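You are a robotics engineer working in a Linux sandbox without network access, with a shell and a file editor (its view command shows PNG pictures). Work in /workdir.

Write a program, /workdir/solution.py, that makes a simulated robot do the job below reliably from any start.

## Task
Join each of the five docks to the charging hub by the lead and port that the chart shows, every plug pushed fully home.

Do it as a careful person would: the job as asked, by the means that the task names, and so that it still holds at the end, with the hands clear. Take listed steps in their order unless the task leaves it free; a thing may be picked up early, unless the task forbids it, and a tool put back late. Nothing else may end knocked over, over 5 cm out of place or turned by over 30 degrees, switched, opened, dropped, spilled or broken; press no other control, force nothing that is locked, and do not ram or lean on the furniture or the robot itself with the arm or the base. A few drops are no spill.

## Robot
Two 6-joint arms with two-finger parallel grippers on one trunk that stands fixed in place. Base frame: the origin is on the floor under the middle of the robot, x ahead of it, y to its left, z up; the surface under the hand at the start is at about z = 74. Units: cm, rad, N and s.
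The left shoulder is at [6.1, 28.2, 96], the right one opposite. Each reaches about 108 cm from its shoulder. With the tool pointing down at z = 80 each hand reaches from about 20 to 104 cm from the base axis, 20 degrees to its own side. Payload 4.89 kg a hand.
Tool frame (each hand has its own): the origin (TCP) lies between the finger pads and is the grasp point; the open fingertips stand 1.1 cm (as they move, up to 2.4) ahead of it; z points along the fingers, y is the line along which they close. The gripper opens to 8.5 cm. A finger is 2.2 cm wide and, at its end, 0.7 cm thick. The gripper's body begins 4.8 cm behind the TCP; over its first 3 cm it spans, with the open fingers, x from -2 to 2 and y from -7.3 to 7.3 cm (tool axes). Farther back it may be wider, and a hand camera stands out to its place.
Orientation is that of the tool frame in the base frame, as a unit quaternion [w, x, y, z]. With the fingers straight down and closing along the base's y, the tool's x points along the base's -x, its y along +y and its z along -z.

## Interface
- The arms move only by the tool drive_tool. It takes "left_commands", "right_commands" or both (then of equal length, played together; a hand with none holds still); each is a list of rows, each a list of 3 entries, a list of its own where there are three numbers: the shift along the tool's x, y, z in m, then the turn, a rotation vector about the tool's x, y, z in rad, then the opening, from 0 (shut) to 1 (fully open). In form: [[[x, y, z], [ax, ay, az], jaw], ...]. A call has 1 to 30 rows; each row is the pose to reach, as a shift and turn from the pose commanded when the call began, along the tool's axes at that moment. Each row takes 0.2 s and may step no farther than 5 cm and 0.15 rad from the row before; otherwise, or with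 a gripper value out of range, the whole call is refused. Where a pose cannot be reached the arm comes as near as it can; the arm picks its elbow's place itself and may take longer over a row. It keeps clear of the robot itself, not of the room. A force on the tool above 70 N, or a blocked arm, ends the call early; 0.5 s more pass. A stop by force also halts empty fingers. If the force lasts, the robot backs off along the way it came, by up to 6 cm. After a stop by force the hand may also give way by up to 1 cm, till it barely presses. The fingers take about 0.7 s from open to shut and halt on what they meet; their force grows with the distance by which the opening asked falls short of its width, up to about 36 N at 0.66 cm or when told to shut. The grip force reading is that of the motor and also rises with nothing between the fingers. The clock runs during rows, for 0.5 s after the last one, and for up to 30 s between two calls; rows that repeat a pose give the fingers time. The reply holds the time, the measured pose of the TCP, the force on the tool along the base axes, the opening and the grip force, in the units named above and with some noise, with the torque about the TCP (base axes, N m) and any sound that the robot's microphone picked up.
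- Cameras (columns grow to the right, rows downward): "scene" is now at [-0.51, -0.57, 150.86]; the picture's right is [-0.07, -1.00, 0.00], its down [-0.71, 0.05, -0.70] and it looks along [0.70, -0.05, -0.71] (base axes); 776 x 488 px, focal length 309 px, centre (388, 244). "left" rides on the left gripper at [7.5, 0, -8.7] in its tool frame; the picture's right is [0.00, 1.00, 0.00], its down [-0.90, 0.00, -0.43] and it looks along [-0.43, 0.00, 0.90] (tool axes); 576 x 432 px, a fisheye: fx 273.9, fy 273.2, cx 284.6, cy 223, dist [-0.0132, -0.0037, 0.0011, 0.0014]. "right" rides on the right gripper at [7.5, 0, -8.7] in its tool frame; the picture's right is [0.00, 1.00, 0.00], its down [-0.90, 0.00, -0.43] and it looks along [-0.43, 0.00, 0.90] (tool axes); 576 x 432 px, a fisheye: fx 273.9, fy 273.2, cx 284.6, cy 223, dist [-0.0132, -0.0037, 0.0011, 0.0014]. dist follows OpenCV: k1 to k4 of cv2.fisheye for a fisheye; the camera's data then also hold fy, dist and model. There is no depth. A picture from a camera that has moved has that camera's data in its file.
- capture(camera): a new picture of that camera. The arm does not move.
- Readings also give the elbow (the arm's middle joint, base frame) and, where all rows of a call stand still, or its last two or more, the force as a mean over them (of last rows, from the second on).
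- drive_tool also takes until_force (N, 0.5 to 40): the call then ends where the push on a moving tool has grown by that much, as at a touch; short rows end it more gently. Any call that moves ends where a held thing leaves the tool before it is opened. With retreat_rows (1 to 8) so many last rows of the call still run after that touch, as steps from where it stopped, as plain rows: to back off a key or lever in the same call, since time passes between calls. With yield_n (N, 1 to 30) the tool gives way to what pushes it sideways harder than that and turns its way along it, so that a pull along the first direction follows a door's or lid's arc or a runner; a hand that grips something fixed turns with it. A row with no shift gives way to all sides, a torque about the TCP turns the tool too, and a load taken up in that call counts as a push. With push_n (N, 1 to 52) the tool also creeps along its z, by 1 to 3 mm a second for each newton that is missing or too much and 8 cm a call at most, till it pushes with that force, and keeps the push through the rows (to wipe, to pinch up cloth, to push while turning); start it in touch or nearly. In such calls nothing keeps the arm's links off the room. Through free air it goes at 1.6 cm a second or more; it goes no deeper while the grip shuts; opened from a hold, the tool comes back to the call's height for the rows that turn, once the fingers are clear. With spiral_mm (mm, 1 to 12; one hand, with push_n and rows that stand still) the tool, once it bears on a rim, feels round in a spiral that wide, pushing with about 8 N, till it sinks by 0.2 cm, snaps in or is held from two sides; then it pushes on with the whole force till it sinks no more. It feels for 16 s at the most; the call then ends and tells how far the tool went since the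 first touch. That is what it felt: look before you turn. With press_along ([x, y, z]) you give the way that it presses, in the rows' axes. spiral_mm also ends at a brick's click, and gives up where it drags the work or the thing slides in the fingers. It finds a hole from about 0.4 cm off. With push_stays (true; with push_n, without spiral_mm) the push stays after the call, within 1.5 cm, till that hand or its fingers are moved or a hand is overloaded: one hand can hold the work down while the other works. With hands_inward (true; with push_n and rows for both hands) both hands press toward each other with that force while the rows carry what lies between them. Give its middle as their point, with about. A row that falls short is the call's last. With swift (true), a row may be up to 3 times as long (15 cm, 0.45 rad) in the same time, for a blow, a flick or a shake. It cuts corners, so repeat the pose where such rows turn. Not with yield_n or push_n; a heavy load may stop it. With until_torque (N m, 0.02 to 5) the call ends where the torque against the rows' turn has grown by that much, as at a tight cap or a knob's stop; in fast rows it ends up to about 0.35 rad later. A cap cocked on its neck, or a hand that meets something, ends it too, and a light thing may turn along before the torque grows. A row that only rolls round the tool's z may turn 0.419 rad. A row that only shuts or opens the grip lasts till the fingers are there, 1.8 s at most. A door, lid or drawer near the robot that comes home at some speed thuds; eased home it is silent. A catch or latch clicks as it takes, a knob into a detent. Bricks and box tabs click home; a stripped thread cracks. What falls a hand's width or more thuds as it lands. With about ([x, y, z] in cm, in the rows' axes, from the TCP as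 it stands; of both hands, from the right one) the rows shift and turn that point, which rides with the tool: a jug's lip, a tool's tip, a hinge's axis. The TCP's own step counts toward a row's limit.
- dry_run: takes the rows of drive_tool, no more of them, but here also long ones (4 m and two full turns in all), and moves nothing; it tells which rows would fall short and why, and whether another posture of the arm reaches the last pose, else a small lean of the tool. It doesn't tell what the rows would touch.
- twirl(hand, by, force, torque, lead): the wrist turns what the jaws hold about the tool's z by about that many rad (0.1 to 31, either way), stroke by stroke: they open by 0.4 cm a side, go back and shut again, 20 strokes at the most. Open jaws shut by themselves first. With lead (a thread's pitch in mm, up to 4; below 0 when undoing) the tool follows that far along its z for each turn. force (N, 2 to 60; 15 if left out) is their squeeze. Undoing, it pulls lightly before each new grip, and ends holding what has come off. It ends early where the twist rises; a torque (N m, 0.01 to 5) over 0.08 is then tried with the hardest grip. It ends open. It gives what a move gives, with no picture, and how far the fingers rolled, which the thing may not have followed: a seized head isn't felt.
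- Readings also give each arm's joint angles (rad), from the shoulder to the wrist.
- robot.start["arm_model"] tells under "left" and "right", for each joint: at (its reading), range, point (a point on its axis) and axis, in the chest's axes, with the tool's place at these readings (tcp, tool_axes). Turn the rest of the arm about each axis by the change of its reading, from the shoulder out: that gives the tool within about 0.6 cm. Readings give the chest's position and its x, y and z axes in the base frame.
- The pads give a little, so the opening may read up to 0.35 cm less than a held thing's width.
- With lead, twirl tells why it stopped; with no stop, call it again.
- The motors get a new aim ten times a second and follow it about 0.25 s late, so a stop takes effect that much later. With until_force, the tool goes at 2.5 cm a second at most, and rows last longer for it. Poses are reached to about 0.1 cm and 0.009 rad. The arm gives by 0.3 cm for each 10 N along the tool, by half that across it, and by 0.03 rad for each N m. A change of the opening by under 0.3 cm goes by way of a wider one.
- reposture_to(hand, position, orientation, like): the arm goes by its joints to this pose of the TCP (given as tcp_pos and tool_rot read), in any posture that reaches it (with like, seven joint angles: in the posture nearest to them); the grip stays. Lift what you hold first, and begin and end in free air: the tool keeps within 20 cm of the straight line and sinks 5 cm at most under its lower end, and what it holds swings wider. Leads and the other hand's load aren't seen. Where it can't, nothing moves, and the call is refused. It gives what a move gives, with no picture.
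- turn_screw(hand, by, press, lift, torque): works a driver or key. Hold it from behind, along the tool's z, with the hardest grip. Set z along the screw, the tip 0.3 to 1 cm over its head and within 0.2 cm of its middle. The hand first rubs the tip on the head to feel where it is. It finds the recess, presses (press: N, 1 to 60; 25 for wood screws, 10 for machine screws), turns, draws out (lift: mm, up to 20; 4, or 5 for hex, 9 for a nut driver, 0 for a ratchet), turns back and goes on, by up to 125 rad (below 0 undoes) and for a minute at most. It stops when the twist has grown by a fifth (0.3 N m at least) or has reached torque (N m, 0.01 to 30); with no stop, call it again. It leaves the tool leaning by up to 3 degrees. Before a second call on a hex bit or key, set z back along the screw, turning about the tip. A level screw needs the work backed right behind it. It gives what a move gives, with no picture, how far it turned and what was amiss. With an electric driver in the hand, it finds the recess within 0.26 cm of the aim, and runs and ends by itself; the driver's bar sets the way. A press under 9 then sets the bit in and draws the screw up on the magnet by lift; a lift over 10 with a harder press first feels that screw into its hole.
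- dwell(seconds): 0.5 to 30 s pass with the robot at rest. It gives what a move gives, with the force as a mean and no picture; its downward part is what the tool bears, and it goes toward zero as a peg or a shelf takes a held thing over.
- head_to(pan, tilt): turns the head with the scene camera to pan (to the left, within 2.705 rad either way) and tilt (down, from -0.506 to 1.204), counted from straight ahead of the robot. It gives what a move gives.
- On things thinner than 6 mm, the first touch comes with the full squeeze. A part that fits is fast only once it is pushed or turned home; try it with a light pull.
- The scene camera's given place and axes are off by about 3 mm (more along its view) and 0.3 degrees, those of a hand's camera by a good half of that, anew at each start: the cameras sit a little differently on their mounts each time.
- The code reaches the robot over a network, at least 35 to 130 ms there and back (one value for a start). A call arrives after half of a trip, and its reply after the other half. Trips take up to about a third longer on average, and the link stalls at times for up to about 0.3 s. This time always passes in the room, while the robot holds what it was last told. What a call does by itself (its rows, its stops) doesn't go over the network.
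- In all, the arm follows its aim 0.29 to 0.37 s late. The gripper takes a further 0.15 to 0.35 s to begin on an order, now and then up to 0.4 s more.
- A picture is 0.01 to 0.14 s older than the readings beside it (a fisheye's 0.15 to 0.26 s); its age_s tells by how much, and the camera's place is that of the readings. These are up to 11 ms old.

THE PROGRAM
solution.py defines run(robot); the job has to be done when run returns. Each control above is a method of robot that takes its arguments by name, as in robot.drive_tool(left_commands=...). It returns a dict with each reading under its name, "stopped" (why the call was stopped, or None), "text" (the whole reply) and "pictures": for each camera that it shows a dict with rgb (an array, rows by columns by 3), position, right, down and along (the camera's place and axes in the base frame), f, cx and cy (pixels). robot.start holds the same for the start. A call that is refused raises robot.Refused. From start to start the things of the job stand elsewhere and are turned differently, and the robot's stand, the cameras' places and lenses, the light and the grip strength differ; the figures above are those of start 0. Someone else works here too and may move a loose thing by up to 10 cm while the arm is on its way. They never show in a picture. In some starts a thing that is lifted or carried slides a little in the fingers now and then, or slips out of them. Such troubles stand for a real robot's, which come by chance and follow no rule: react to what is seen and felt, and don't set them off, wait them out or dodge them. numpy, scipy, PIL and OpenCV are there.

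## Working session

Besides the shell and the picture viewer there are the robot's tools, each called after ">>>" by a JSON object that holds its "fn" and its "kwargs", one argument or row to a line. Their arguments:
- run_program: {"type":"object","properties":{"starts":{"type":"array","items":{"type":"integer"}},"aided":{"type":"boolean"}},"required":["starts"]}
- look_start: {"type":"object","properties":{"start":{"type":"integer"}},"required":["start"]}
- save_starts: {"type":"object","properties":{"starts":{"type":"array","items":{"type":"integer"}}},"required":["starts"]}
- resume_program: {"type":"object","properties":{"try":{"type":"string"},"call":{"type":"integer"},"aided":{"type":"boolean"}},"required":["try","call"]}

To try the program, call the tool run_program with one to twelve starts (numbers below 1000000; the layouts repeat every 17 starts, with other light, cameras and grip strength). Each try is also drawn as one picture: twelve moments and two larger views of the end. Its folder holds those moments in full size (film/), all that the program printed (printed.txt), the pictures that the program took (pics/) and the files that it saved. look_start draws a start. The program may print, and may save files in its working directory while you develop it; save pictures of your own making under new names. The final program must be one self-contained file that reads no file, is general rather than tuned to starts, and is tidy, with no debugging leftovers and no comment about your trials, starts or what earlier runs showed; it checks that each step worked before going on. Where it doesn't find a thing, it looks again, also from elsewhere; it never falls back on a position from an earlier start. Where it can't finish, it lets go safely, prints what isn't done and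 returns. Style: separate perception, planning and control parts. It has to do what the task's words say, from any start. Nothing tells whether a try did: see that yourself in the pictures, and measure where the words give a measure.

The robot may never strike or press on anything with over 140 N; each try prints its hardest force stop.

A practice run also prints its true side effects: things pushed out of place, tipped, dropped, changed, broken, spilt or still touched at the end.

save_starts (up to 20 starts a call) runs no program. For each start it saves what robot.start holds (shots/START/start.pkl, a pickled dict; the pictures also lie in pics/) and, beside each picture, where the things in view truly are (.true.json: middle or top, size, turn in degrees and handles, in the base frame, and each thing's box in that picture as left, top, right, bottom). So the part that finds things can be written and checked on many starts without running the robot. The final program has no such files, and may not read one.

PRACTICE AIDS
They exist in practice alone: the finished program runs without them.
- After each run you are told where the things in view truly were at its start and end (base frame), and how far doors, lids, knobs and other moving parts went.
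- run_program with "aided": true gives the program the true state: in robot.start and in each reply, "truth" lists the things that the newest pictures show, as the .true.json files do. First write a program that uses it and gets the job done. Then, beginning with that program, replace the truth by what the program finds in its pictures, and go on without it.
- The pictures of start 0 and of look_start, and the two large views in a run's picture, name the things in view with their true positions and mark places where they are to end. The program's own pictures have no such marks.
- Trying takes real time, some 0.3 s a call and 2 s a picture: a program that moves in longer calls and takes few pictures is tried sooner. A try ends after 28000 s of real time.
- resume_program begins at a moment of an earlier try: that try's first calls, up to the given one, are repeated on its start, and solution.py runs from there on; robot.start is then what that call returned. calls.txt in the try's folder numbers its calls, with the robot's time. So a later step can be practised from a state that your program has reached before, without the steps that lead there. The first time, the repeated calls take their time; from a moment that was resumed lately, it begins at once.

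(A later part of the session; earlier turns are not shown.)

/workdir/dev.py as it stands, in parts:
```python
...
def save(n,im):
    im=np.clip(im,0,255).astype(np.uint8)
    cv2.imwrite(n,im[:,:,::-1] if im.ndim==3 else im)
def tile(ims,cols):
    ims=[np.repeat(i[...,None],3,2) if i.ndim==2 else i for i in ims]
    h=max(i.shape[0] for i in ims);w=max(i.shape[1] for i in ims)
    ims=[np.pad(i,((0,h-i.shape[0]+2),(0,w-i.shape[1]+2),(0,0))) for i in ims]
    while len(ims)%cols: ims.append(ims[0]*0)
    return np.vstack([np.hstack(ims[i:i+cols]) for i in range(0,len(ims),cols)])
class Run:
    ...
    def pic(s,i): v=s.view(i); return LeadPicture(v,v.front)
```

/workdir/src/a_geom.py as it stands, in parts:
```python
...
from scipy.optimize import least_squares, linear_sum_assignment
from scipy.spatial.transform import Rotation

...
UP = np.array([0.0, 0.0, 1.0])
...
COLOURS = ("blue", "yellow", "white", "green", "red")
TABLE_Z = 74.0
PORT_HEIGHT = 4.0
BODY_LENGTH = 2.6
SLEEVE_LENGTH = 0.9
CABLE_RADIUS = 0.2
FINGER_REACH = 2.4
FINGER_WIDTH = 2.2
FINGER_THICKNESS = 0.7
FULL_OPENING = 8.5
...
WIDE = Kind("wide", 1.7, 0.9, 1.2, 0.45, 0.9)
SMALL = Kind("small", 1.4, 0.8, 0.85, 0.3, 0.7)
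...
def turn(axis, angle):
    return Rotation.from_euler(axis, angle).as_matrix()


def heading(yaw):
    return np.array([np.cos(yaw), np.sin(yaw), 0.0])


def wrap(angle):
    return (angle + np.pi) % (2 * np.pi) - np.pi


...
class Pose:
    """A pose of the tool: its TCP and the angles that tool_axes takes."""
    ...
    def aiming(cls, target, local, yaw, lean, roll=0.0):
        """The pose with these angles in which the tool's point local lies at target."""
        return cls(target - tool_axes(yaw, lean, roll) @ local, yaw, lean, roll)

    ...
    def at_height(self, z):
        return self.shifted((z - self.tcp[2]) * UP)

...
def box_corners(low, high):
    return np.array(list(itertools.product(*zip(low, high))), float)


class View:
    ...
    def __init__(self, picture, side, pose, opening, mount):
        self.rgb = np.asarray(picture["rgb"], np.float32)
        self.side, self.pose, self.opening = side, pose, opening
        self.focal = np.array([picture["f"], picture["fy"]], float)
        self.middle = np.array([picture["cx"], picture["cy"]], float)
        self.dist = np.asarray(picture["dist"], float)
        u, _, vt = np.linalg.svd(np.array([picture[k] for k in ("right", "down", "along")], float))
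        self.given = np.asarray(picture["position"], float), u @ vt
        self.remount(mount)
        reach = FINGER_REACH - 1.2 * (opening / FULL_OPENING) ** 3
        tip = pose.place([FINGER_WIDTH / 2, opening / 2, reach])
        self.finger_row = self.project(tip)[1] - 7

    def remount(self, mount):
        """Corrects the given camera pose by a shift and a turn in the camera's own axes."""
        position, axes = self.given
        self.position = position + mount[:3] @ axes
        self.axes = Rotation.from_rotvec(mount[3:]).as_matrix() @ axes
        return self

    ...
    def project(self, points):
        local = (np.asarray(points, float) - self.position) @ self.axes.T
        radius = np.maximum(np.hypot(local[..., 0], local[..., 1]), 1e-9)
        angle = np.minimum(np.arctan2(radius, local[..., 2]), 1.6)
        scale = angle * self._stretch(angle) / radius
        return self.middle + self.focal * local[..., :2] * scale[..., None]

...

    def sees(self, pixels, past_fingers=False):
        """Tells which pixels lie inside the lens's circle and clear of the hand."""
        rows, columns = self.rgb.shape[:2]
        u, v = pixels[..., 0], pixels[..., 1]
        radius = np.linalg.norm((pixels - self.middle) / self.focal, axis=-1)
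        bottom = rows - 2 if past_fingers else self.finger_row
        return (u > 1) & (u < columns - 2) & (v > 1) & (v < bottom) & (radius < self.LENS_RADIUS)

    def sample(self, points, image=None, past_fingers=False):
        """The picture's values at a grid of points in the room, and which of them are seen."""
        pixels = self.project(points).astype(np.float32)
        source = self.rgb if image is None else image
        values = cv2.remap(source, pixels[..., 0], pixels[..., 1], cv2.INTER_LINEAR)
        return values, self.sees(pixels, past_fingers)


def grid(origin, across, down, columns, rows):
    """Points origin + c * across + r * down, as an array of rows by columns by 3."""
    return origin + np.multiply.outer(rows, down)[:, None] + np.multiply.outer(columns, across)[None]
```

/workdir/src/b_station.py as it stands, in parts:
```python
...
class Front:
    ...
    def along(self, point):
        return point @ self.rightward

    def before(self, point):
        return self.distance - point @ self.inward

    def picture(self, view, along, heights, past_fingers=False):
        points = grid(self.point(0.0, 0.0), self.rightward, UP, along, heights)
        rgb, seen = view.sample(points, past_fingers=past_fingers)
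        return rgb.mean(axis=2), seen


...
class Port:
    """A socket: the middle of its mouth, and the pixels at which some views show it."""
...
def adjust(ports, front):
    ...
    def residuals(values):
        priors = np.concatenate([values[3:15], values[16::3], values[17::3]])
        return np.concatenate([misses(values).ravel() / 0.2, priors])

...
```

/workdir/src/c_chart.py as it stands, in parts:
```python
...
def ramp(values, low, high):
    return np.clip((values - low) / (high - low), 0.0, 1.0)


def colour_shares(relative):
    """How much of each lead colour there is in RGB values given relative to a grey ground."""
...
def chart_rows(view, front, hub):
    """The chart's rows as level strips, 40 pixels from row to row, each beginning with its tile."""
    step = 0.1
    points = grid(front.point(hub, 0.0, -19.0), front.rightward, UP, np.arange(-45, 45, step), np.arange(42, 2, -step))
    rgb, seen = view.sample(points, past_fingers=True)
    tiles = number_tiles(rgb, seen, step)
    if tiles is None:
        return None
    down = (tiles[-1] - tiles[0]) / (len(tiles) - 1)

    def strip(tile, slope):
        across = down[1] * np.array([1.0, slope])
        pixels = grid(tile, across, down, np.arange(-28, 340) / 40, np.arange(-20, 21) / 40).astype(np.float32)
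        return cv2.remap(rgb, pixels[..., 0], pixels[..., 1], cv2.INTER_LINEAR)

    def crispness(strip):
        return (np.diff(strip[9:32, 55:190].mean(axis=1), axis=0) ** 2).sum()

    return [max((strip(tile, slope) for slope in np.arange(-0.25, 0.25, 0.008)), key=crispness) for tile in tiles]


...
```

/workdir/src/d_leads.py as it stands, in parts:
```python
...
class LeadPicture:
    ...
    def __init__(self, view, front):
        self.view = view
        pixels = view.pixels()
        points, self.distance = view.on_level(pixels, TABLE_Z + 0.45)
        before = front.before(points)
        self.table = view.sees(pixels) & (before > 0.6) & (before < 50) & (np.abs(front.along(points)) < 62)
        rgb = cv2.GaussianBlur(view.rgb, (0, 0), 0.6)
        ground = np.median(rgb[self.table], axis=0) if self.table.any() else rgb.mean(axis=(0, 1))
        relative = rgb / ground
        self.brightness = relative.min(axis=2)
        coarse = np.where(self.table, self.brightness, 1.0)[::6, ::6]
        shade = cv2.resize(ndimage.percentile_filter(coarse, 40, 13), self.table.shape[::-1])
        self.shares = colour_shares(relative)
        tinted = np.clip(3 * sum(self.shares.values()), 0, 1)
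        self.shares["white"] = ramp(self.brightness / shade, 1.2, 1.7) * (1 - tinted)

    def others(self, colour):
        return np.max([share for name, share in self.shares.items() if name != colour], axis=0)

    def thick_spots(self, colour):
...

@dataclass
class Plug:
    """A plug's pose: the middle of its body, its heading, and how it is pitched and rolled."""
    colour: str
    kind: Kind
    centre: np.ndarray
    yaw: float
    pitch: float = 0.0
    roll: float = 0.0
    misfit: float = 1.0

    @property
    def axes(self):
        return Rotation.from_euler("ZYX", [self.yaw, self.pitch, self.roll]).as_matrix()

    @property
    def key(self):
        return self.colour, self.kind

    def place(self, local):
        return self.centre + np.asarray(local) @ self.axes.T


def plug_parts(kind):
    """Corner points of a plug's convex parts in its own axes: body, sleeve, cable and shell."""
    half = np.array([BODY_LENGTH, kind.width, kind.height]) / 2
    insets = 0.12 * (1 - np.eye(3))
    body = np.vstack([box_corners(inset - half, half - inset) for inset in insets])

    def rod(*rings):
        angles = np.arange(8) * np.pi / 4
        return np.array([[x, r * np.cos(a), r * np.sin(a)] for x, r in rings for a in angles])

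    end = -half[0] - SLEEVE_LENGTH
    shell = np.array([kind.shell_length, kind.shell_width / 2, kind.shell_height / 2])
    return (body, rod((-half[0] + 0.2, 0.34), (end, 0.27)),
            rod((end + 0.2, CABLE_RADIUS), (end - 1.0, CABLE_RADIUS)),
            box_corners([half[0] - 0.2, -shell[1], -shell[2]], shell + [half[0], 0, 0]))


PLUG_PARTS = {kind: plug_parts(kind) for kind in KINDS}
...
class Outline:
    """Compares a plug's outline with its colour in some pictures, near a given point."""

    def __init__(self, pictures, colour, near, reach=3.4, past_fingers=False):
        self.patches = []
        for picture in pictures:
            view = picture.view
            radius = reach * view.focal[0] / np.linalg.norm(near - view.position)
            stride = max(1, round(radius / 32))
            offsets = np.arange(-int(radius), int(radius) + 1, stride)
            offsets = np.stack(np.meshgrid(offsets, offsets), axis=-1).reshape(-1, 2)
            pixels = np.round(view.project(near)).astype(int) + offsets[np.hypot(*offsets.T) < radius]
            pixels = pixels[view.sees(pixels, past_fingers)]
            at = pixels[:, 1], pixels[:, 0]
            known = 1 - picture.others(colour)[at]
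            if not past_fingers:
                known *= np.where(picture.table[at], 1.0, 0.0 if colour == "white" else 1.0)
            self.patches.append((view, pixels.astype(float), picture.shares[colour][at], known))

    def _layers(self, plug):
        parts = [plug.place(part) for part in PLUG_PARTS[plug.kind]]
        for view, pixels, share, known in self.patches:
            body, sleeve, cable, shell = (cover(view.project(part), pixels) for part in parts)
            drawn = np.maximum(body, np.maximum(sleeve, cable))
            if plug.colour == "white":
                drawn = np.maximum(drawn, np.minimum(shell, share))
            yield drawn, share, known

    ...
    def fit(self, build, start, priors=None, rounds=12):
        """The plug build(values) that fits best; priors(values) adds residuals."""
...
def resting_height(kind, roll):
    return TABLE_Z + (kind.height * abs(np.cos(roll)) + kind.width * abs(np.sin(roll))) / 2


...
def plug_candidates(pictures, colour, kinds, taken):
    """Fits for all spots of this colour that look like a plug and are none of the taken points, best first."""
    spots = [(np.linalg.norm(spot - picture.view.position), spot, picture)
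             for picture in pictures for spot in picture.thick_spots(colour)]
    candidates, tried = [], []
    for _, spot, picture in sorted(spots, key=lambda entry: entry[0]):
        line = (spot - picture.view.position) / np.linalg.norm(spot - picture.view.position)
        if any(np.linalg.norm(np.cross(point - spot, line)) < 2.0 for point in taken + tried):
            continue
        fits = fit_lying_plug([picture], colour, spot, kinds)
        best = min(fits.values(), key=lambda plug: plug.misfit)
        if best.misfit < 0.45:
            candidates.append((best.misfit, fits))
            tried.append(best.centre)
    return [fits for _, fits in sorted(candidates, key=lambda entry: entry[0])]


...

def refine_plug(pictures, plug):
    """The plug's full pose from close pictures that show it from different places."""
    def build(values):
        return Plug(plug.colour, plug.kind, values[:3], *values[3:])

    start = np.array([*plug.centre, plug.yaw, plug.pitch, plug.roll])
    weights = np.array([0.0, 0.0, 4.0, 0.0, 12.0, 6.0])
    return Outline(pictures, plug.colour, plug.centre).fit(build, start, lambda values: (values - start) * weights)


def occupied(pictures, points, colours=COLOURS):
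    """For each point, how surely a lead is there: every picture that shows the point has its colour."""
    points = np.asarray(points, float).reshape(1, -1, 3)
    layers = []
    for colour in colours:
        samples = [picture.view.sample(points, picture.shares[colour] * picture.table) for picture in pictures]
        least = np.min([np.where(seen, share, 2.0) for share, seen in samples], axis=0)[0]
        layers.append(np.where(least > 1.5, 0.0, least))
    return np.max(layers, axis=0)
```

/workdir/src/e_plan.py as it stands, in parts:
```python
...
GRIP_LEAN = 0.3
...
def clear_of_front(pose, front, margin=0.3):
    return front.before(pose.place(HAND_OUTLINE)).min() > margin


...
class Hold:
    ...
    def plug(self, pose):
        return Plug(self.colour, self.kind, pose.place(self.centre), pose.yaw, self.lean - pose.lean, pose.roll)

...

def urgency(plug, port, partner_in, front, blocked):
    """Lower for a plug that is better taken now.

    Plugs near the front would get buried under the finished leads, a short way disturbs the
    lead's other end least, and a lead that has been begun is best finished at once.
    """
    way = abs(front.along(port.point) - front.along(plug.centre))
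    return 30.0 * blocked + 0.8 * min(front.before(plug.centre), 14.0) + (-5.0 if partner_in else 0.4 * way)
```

View /workdir/v/a.png

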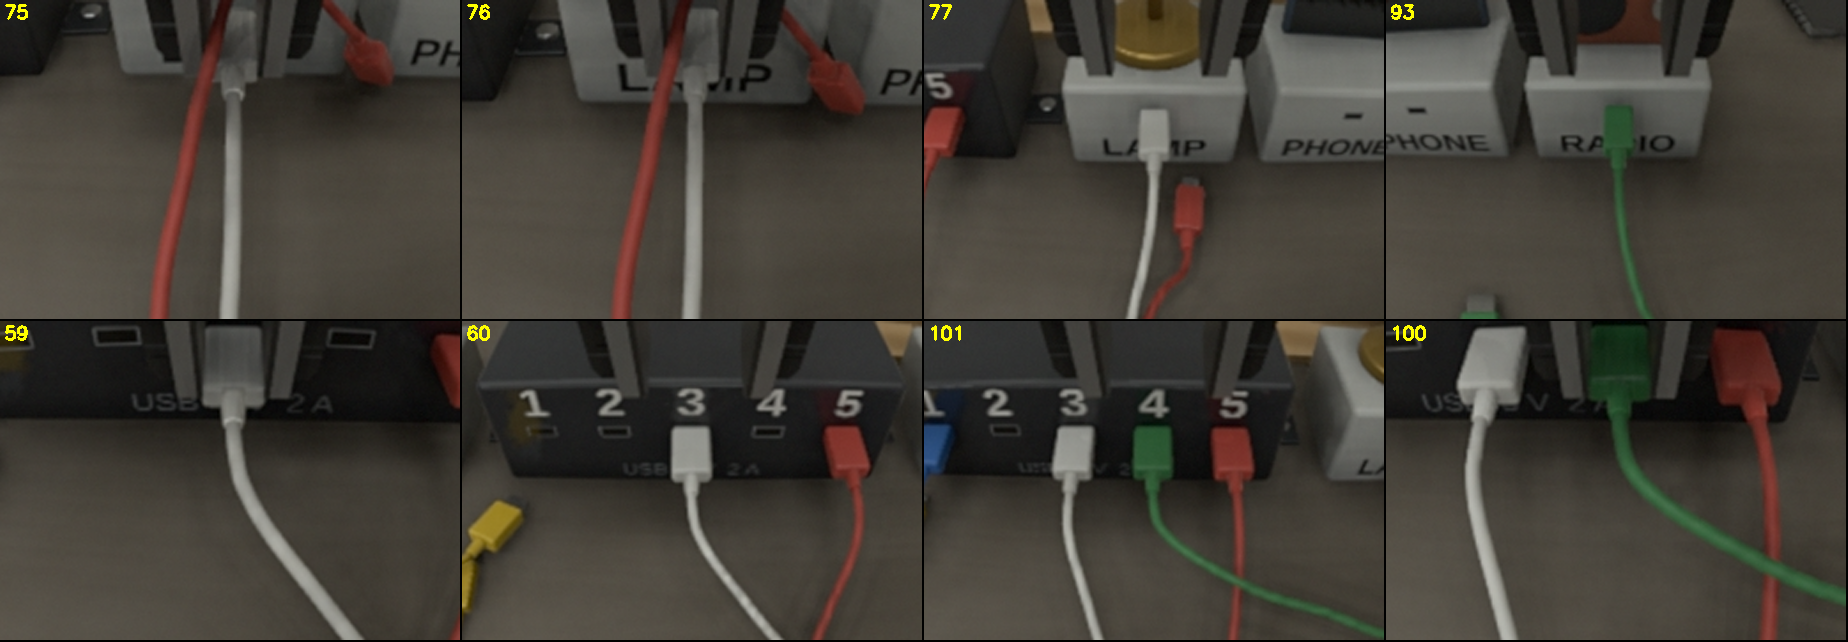

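```bash
cd /workdir && python3 - <<'E'
s=open('src/a_geom.py').read()
s=s.replace("from scipy.spatial.transform","from scipy.spatial import cKDTree\nfrom scipy.spatial.transform")
s=s.replace("CABLE_RADIUS = 0.2\n","CABLE_RADIUS = 0.2\nCABLE_LENGTH = 40.0\n")
s=s.replace('''def wrap(angle):''','''def bearing(vector):
    return np.arctan2(vector[1], vector[0])


def unit(vector):
    return vector / max(np.linalg.norm(vector), 1e-9)


def wrap(angle):''')
open('src/a_geom.py','w').write(s)
s=open('src/b_station.py').read()
s=s.replace("priors = np.concatenate([values[3:15], values[16::3], values[17::3]])","priors = np.concatenate([[(values[2] - PORT_HEIGHT) / 0.015], values[3:15], values[16::3], values[17::3]])")
open('src/b_station.py','w').write(s)

s=open('src/d_leads.py').read()
s=s.replace('''        self.shares["white"] = ramp(self.brightness / shade, 1.2, 1.7) * (1 - tinted)

    def others(self, colour):
        return np.max([share for name, share in self.shares.items() if name != colour], axis=0)
''','''        self.shares["white"] = ramp(self.brightness / shade, 1.2, 1.7) * (1 - tinted)
        self.masks = np.stack([self.shares[colour] > 0.35 for colour in COLOURS], axis=-1)
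        self.telling = np.stack([self.table | (colour != "white") for colour in COLOURS], axis=-1)
''')
a=s.index('    def __init__(self, pictures, colour, near, reach'); b=s.index('    def _layers')
s=s[:a]+'''    def __init__(self, pictures, colour, near):
        self.patches = []
        for picture in pictures:
            view, share = picture.view, picture.shares[colour]
            scale = view.focal[0] / np.linalg.norm(near - view.position)
            radius = int(3.4 * scale)
            offsets = np.arange(-radius, radius + 1, max(1, round(radius / 32)))
            offsets = np.stack(np.meshgrid(offsets, offsets), axis=-1).reshape(-1, 2)
            pixels = np.round(view.project(near)).astype(int) + offsets[np.hypot(*offsets.T) < radius]
            pixels = pixels[view.sees(pixels)]
            at = pixels[:, 1], pixels[:, 0]
            disc = cv2.getStructuringElement(cv2.MORPH_ELLIPSE, (2 * round(0.33 * scale) + 1,) * 2)
            thick = cv2.dilate(cv2.morphologyEx(share, cv2.MORPH_OPEN, disc), np.ones((5, 5), np.uint8))
            others = np.max([picture.shares[other][at] for other in COLOURS if other != colour], axis=0)
            known = (1 - others) * picture.telling[at][:, COLOURS.index(colour)]
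            known *= 1 - 0.6 * ramp(share[at] - thick[at], 0.1, 0.5)
            self.patches.append((view, pixels.astype(float), share[at], known))

'''+s[b:]
a=s.index('def refine_plug')
s=s[:a]+'''def refine_plug(pictures, plug):
    """The plug's pose from close pictures of it, given that it may lie a little raised at one end or side."""
    def build(values):
        x, y, yaw, pitch, roll = values
        z = resting_height(plug.kind, roll) + BODY_LENGTH / 2 * (np.hypot(pitch, 0.03) - 0.03)
        return Plug(plug.colour, plug.kind, np.array([x, y, z]), yaw, pitch, roll)

    start = np.array([*plug.centre[:2], plug.yaw, 0.0, plug.roll])
    weights = np.array([0.0, 0.0, 0.0, 12.0, 12.0])
    return Outline(pictures, plug.colour, plug.centre).fit(build, start, lambda values: (values - start) * weights)


def seat_gap(view, front, port, colour):
    """The gap between a plug's body and its port, or None if no such plug is seen in the port."""
    kind = port.kind
    across, out = np.arange(-1.5, 1.51, 0.05), np.arange(-0.35, 2.0, 0.05)
    top = grid(port.point + kind.height / 2 * UP, front.rightward, -front.inward, across, out)
    rgb, seen = view.sample(top)
    if not seen.all():
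        return None
    values = np.log(rgb + 10)
    values -= values.mean(axis=(0, 1))
    best = (0.0, 0.0)
    for gap, shift in itertools.product(np.arange(-0.2, 1.2, 0.05), np.arange(-0.2, 0.21, 0.05)):
        body = np.outer(out > gap, np.abs(across - shift) < kind.width / 2 + 0.05)
        explained = (values[body].mean(axis=0) ** 2).sum() * body.sum() / (1 - body.mean()) / (values ** 2).sum()
        best = max(best, (explained, gap))
    middle = rgb[np.outer(out > 1.2, np.abs(across) < 0.4)].mean(axis=0)
    beside = rgb[np.outer(out > 0.0, np.abs(across) > 1.2)].mean(axis=0)
    shares = colour_shares(2 * middle / middle.max() / (beside / beside.max()))
    shares["white"] = 0.3 * (middle.sum() > beside.sum())
    return best[1] if best[0] > 0.45 and max(shares, key=shares.get) == colour else None


class Clutter:
    """The points over a part of the table at which some pictures agree that there is a lead."""

    def __init__(self, pictures, front, middle, half_size, step):
        spans = [middle[axis] + np.arange(-half_size[axis], half_size[axis], step) for axis in (0, 1)]
        points = np.stack(np.meshgrid(*spans, TABLE_Z + np.arange(CABLE_RADIUS, 5.2, step)), axis=-1).reshape(-1, 3)
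        points = points[front.before(points) > 0.3]
        possible = np.ones((len(points), len(COLOURS)), bool)
        witnesses = np.zeros(possible.shape, np.int8)
        for picture in pictures:
            pixels = picture.view.project(points)
            seen = picture.view.sees(pixels) & (np.linalg.norm(points - picture.view.position, axis=1) < 50)
            column, row = np.round(pixels * seen[:, None]).astype(int).T
            telling = picture.telling[row, column] & seen[:, None]
            possible &= picture.masks[row, column] | ~telling
            witnesses += telling
            keep = possible.any(axis=1)
            points, possible, witnesses = points[keep], possible[keep], witnesses[keep]
        needed = np.where(points[:, 2:] < TABLE_Z + CABLE_RADIUS + step / 2, 1, 2)
        index, colour = np.nonzero(possible & (witnesses >= needed))
        self.points, self.colours = points[index], np.array(COLOURS)[colour]

    def apart_from(self, plug, course=()):
        """The points that belong neither to this plug nor to the given course of its cable."""
        x, y, z = ((self.points - plug.centre) @ turn("z", plug.yaw)).T
        own = (x > -2.9) & (x < 2.4) & (np.abs(y) < plug.breadth / 2 + 0.35) & (z < 1.9 + abs(plug.roll))
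        if len(course):
            own |= (cKDTree(np.array(course)[:, :2]).query(self.points[:, :2])[0] < 0.6) & (z < 1.0)
        return self.points[~(own & (self.colours == plug.colour))]

    def course(self, plug, step=0.5, length=18.0):
        """Points along a plug's cable from its sleeve on, as far as it is seen to lie on the table."""
        points = self.points[(self.colours == plug.colour) & (self.points[:, 2] < TABLE_Z + 1.3)]
        here, way = plug.place([-BODY_LENGTH / 2 - SLEEVE_LENGTH, 0.0, 0.0]), -heading(plug.yaw)
        course, unseen = [], 0
        while len(course) * step < length and unseen < 5:
            here = here + step * way
            near = points[np.linalg.norm(points[:, :2] - here[:2], axis=1) < 0.55]
            unseen = 0 if len(near) > 1 else unseen + 1
            if not unseen:
                aside = np.cross(UP, way)
                offset = (near.mean(axis=0) - here) @ aside
                here, way = here + offset * aside, unit(way + 0.7 * offset / step * aside)
                here[2] = near[:, 2].mean()
            course.append(here)
        return course[:len(course) - unseen]
'''
s=s.replace('''    def place(self, local):
        return self.centre + np.asarray(local) @ self.axes.T
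''','''    @property
    def breadth(self):
        return self.kind.width * abs(np.cos(self.roll)) + self.kind.height * abs(np.sin(self.roll))

    @property
    def on_edge(self):
        return abs(self.roll) > 0.7

    def place(self, local):
        return self.centre + np.asarray(local) @ self.axes.T
''')
s=s.replace("line = (spot - picture.view.position) / np.linalg.norm(spot - picture.view.position)","line = unit(spot - picture.view.position)")
open('src/d_leads.py','w').write(s)

s=open('src/e_plan.py').read()
a=s.index('@dataclass\nclass Grasp'); b=s.index('@dataclass\nclass Hold'); c=s.index('def urgency')
s=s[:a]+'''@dataclass
class Grasp:
    """Where the tool goes to take something, and how wide the fingers are open on the way down."""
    pose: Pose
    opening: float

    @classmethod
    def at(cls, point, yaw, lean, floor, opening):
        """A grasp with the middle of the fingertips over a point and their lowest corner at floor."""
        pose = Pose.aiming(point, [0.0, 0.0, FINGER_REACH], wrap(yaw), lean)
        drop = FINGER_REACH * np.cos(lean) + FINGER_WIDTH / 2 * abs(np.sin(lean)) + 0.02
        return cls(pose.at_height(floor + drop), opening)

    def hits(self, points, margin=0.15):
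        """How many of the points lie where the fingers come down, or between them."""
        tip, slope = self.pose.place([0.0, 0.0, FINGER_REACH]), np.tan(self.pose.lean)
        x, y, z = ((points - tip) @ turn("z", self.pose.yaw)).T
        rise = np.maximum(z, 0.0)
        return int(((z > slope * np.maximum(x, -FINGER_WIDTH / 2) - margin)
                    & (x < FINGER_WIDTH / 2 + margin) & (x > -FINGER_WIDTH / 2 - margin - slope * rise)
                    & (np.abs(y) < self.opening / 2 + FINGER_THICKNESS + margin + 0.2 * rise)).sum())


def usual_grasp(plug, forward=-0.2, gap=0.55):
    floor = max(TABLE_Z + 0.12, plug.centre[2] - plug.kind.height / 2)
    return Grasp.at(plug.place([forward, 0.0, 0.0]), plug.yaw, GRIP_LEAN - plug.pitch, floor, plug.breadth + 2 * gap)


def feasible(pose, front):
    return abs(pose.yaw) < 2.2 and clear_of_front(pose, front)


def plugging_grasp(plug, clutter, front):
    """A grasp that is firm enough to push the plug home and touches no cable, or None."""
    if plug.on_edge or abs(plug.pitch) > 0.2:
        return None
    points = clutter.apart_from(plug)
    grasps = (usual_grasp(plug, forward, gap) for gap in (0.55, 0.3) for forward in (-0.2, 0.1))
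    return next((grasp for grasp in grasps if feasible(grasp.pose, front) and grasp.hits(points) < 2), None)


def tipping_grasp(plug, clutter, front):
    """A grasp by which a plug that stands on its edge can be tipped over, or None."""
    points = clutter.apart_from(plug)
    for yaw in sorted((plug.yaw, plug.yaw + np.pi), key=lambda yaw: abs(wrap(yaw - front.yaw))):
        grasp = Grasp.at(plug.centre, yaw, 0.1, TABLE_Z + 0.5, 2.4)
        if feasible(grasp.pose, front) and front.before(plug.centre) > 12.0 and grasp.hits(points, 0.6) < 2:
            return grasp
    return None


@dataclass
class Drag:
    """A grasp on a cable, and the pose to which it is drawn so that its plug trails into the open."""
    grasp: Grasp
    goal: Pose
    cost: float


def trailing(plug_point, start, end):
    """Where a plug ends up whose cable is drawn straight from start to end."""
    length = np.linalg.norm(plug_point - start)
    for point in np.linspace(start, end, 16):
        plug_point = point + length * unit(plug_point - point)
    return plug_point


def cable_grasps(plug, course, points, front):
    """The free grasps on a plug's cable, from the plug on, each with the length of cable up to it."""
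    for k in range(3, len(course) - 2):
        yaw = bearing(course[k - 2] - course[k + 2])
        yaw = min((yaw, yaw + np.pi), key=lambda yaw: abs(wrap(yaw - front.yaw)))
        grasp = Grasp.at(course[k], yaw, 0.04, TABLE_Z + 0.02, 1.5)
        if course[k][2] < TABLE_Z + 0.6 and feasible(grasp.pose, front) and grasp.hits(points, 0.25) < 2:
            yield grasp, 0.5 * (k + 1)


def plan_drag(plug, close, far, front, port, anchor):
    """The best way to draw a plug out by its cable, or None; anchor is the port of its other end, if that is in."""
    course = close.course(plug)
    points = close.apart_from(plug, course)
    around = np.vstack([points, far.apart_from(plug, course), [[0.0, 0.0, 0.0]]])
    lying, hanging = cKDTree(around[:, :2]), cKDTree(around[(around[:, 2] > TABLE_Z + 1.4) | (around[:, 2] == 0), :2])
    drags = []
    for grasp, reach in list(cable_grasps(plug, course, points, front))[:12:3]:
        start = grasp.pose.tcp * [1, 1, 0]
        pull = bearing(start - plug.centre)
        for swing, length in itertools.product(np.arange(-1.5, 1.51, 0.25), np.arange(4.0, 21.0, 2.0)):
            end = start + length * heading(pull + swing)
            centre = trailing(plug.centre * [1, 1, 0], start, end)
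            landed = Plug(plug.colour, plug.kind, centre + resting_height(plug.kind, 0.0) * UP, bearing(centre - end))
            goal = Pose(end + (grasp.pose.tcp[2] + 1.0) * UP, grasp.pose.yaw + wrap(landed.yaw - pull - np.pi), 0.04)
            taut = anchor is not None and np.linalg.norm((end - anchor.point)[:2]) > CABLE_LENGTH - reach - 6.0
            if taut or not feasible(goal, front) or not 6.0 < front.before(end) < 36.0:
                continue
            room = min(lying.query(centre[:2])[0], 4.0)
            way = min(hanging.query(np.linspace(start, end, 20)[:, :2])[0].min(), 2.5)
            cost = (0.3 * length + 0.4 * reach + 1.5 * abs(swing) + 3.0 * abs(wrap(landed.yaw - front.yaw))
                    + 6.0 * (4.0 - room) + 10.0 * (2.5 - way) + 0.6 * max(0.0, 14.0 - front.before(centre))
                    + 0.15 * abs(front.along(centre - port.point))
                    + 15.0 * (not feasible(usual_grasp(landed).pose, front)))
            drags.append(Drag(grasp, goal, cost))
    return min(drags, key=lambda drag: drag.cost, default=None)


'''+s[b:c]+'''def expected_course(port, other_end, other_way, front):
    """Roughly how a cable will run from a port to its other end, which it leaves in the direction other_way."""
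    start = port.point - (BODY_LENGTH + SLEEVE_LENGTH) * front.inward
    t = np.linspace(0.0, 1.0, 40)[:, None]
    for bulge in np.arange(2.0, 30.0):
        course = ((1 - t) ** 2 * ((1 - t) * start + 3 * t * (start - bulge * front.inward))
                  + t ** 2 * (t * other_end + 3 * (1 - t) * (other_end + bulge * other_way)))
        if np.linalg.norm(np.diff(course, axis=0), axis=1).sum() > CABLE_LENGTH:
            break
    return course


def harm(plug, plugs, wiring, front):
    """How badly plugging this plug in now would bury the other loose plugs or drag its lead's other end about."""
    port, total = wiring[plug.key], 0.0
    partner = next((other for other in plugs if other.colour == plug.colour and other is not plug), None)
    if partner is None:
        other_port = next(p for key, p in wiring.items() if key[0] == plug.colour and p is not port)
        end, way = other_port.point - (BODY_LENGTH + SLEEVE_LENGTH) * front.inward, -front.inward
    else:
        end, way = partner.place([-BODY_LENGTH / 2 - SLEEVE_LENGTH, 0.0, 0.0]), -heading(partner.yaw)
        total += 0.3 + 0.03 * abs(front.along(port.point - plug.centre))
    course = expected_course(port, end, way, front)
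    for other in plugs:
        if other is not plug:
            stretch = course[:24] if other is partner else course
            total += ramp(-np.linalg.norm((stretch - other.centre)[:, :2], axis=1).min(), -6.0, -2.5)
    return total + 0.02 * front.before(plug.centre)
'''
open('src/e_plan.py','w').write(s)
E
cat > t3.py <<'E'
from dev import *
import time
r=Run('008_start0')
col=dict(blue=(60,90,255),red=(255,0,0),green=(0,255,0),yellow=(255,255,0),white=(255,255,255))
def draw(C,mid,half=16,sc=14):
    im=np.zeros((2*half*sc,2*half*sc,3),np.uint8)
    px=lambda p:(int((mid[1]-p[1]+half)*sc),int((mid[0]-p[0]+half)*sc))
    for i in np.argsort(C.points[:,2]):
        p=C.points[i]; cv2.circle(im,px(p),1,tuple(float(c)*(0.35+0.65*min(1,(p[2]-74)/3)) for c in col[C.colours[i]]),-1)
    return im,px
ims=[]
W={(k[0],WIDE if k[1]=='wide' else SMALL):Port(WIDE if k[1]=='wide' else SMALL,p) for k,p in r.log['wiring'].items()}
for c,kind,sv,ids in (('yellow',SMALL,(43,44),(45,46)),('white',SMALL,(65,66),(67,68)),('white',SMALL,(70,71),(72,73)),('yellow',SMALL,(48,49),(50,51))):
    P=[r.pic(i) for i in ids]; f=P[0].view.front; S=[r.pic(i) for i in sv]
    t=time.time()
    cand=plug_candidates(P[1:],c,[kind],[W[c,WIDE].point-1.3*f.inward]); p=refine_plug(P,cand[0][kind]); t1=time.time()
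    C=Clutter(P,f,p.centre-6*f.inward,(18,18),0.2); t2=time.time()
    F=Clutter(S,f,f.point(r.log['hub'],0,20),(22,58),0.3); t3=time.time()
    g=plugging_grasp(p,C,f); d=plan_drag(p,C,F,f,W[p.key],W[c,WIDE]); t4=time.time()
    print(p.centre,round(p.pitch,2),round(p.roll,2),round(p.misfit,2),len(C.points),len(F.points),g is not None,usual_grasp(p).hits(C.apart_from(p)),usual_grasp(p).hits(F.apart_from(p)),d and round(d.cost,1),np.diff([t,t1,t2,t3,t4]).round(1))
    for K in (C,F):
        im,px=draw(K,p.centre-6*f.inward)
        for q in C.course(p): cv2.circle(im,px(q),1,(255,0,255),-1)
        if d: cv2.arrowedLine(im,px(d.grasp.pose.tcp),px(d.goal.tcp),(0,255,255),1); cv2.circle(im,px(trailing(p.centre*[1,1,0],d.grasp.pose.tcp*[1,1,0],d.goal.tcp*[1,1,0])),20,(0,255,255),1)
        ims.append(im)
save('v/a.png',tile(ims,4))
for i in (18,26,34,42,60,77,85,93,101):
    v=r.view(i); print(i,[(k[0],k[1].name,g if g is None else round(g,2)) for k,p in W.items() if np.linalg.norm(p.point-v.position)<24 for g in [seat_gap(v,v.front,p,k[0])]])
E
python3 t3.py
```

```text
[77.649  7.846 74.408] -0.01 0.01 0.1 4615 1730 False 190 0 9.4 [0.2 0.2 0.3 0.1]
[ 76.743 -19.587  74.745] -0.2 0.19 0.2 5725 1745 False 59 0 None [0.3 0.2 0.2 0. ]
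[ 77.393 -21.429  74.436] 0.05 0.0 0.08 5312 1752 False 101 6 33.7 [0.2 0.2 0.3 0. ]
[79.163 10.938 74.407] -0.02 0.0 0.1 3661 1706 False 229 0 8.0 [0.2 0.2 0.2 0.1]
18 [('blue', 'small', np.float64(0.1))]
26 [('white', 'wide', None), ('green', 'wide', None), ('red', 'wide', np.float64(-0.0))]
34 [('red', 'small', np.float64(0.05))]
42 [('blue', 'wide', None), ('yellow', 'wide', np.float64(0.05)), ('white', 'wide', None), ('green', 'wide', None)]
60 [('blue', 'wide', None), ('yellow', 'wide', None), ('white', 'wide', np.float64(0.05)), ('green', 'wide', None), ('red', 'wide', np.float64(0.05))]
77 [('white', 'small', np.float64(0.1))]
85 [('blue', 'wide', np.float64(0.05)), ('yellow', 'wide', None), ('white', 'wide', np.float64(0.1))]
93 [('green', 'small', np.float64(-0.0))]
101 [('yellow', 'wide', None), ('white', 'wide', np.float64(0.05)), ('green', 'wide', np.float64(0.05)), ('red', 'wide', np.float64(0.05))]
```

View /workdir/v/a.png

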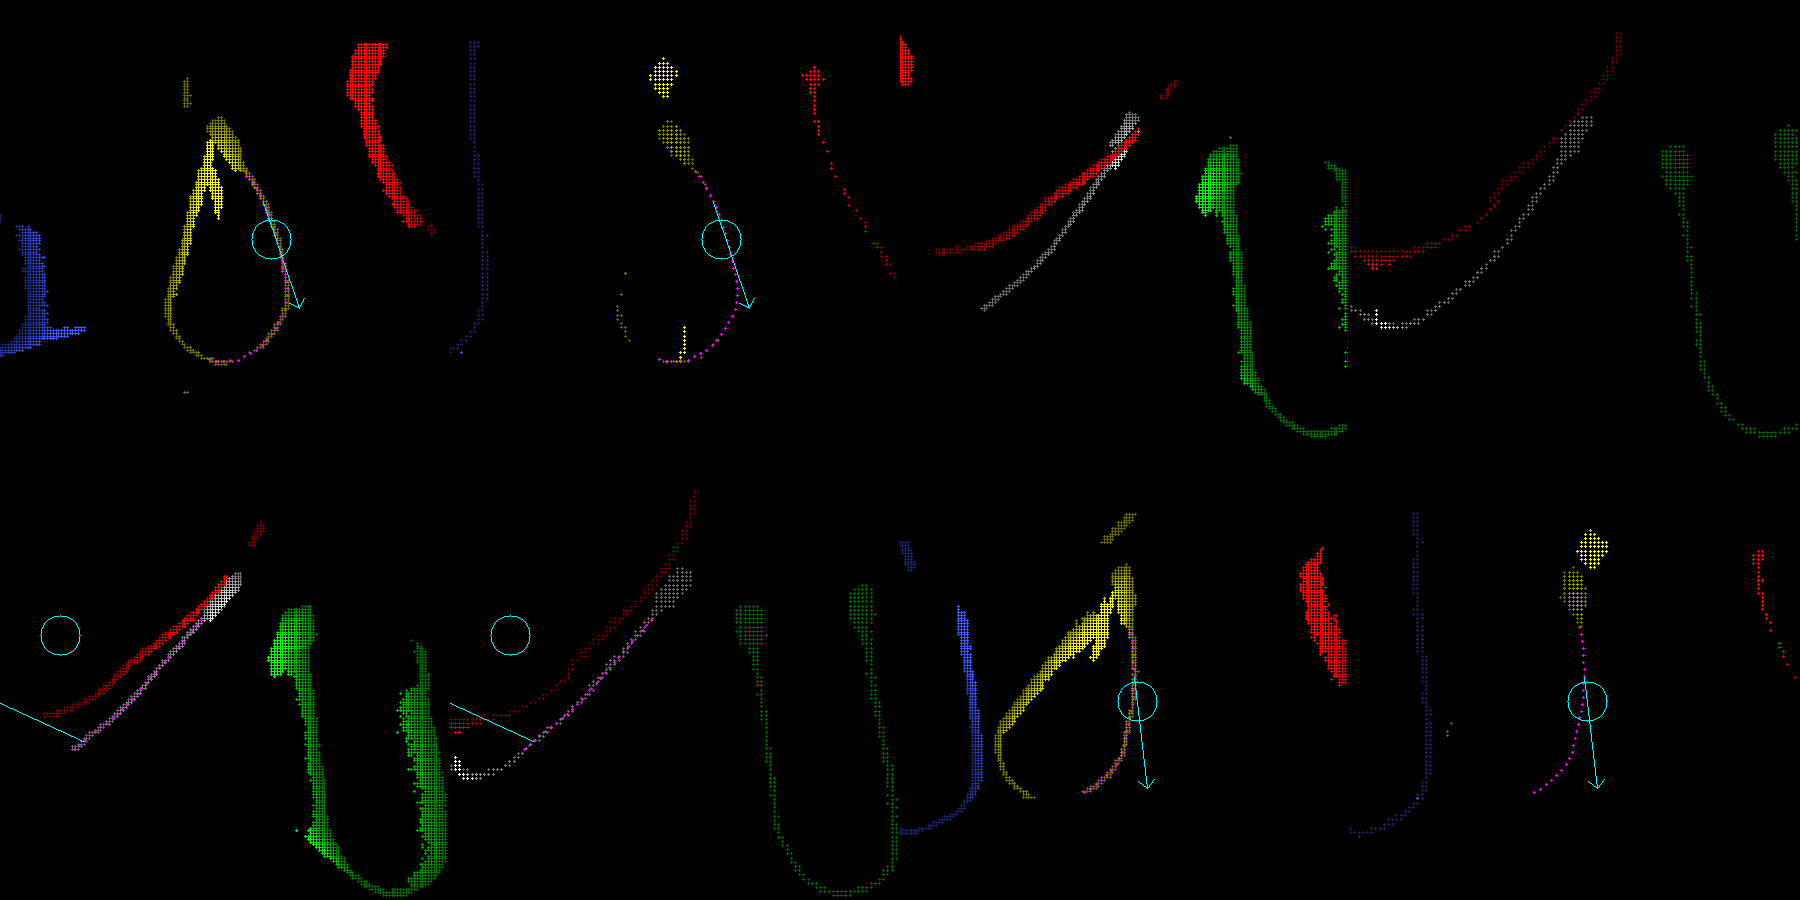

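```bash
cd /workdir && python3 - <<'E'
s=open('src/a_geom.py').read()
a=s.index("        reach = FINGER_REACH - 1.2"); b=s.index("    def remount")
s=s[:a]+'''        self.clear = self._clear_pixels()

    def _clear_pixels(self):
        """Marks the pixels that lie inside the lens's circle and are not hidden by the hand."""
        gap, tip = self.opening / 2, FINGER_REACH - 1.2 * (self.opening / FULL_OPENING) ** 3
        pad = box_corners([-1.2, gap - 0.1, tip - 4.5], [1.2, gap + 1.4, tip + 0.1])
        links = box_corners([-2.0, max(gap - 1.0, 0.0), -7.8], [2.0, gap + 3.2, tip - 3.3])
        palm = box_corners([-2.0, -4.0, -7.8], [3.0, 4.0, -4.5])
        hidden = np.zeros(self.rgb.shape[:2], np.uint8)
        for part in (pad, pad * [1, -1, 1], links, links * [1, -1, 1], palm):
            cv2.fillConvexPoly(hidden, cv2.convexHull(self.project(self.pose.place(part)).astype(np.int32)), 1)
        inside = np.linalg.norm((self.pixels() - self.middle) / self.focal, axis=-1) < self.LENS_RADIUS
        return ndimage.binary_erosion(inside & (hidden == 0), iterations=3)

'''+s[b:]
a=s.index("    def sees("); b=s.index("def grid(")
s=s[:a]+'''    def sees(self, pixels):
        limits = np.array(self.clear.shape[::-1]) - 1
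        pixels = np.clip(np.round(pixels), 0, limits).astype(int)
        return self.clear[pixels[..., 1], pixels[..., 0]]

    def sample(self, points):
        """The picture's colours at a grid of points in the room, and which of them are seen."""
        pixels = self.project(points).astype(np.float32)
        return cv2.remap(self.rgb, pixels[..., 0], pixels[..., 1], cv2.INTER_LINEAR), self.sees(pixels)


'''+s[b:]
open('src/a_geom.py','w').write(s)
import re
for f in ('b_station','c_chart'):
    s=open(f'src/{f}.py').read()
    s=s.replace(", past_fingers=False","").replace(", past_fingers=past_fingers","").replace(", past_fingers=True","").replace(", past_fingers","")
    open(f'src/{f}.py','w').write(s)
s=open('src/d_leads.py').read()
s=s.replace("self.masks = np.stack([self.shares[colour] > 0.35 for colour in COLOURS], axis=-1)","""self.masks = np.stack([self.shares[colour] > np.interp(self.distance, [20, 45], [0.45, 0.15])
                               for colour in COLOURS], axis=-1)""")
open('src/d_leads.py','w').write(s)
E
grep -n past_f src/*; cat > t3.py <<'E'
from dev import *
r=Run('008_start0'); ims=[]
for i in (11,14,18):
    v=r.view(i); im=255*(v.rgb/255)**.6; im[~v.clear,0]+=50; ims.append(im[200:])
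save('v/a.png',tile(ims,3))
E
python3 t3.py
```

```text
(no output)
```

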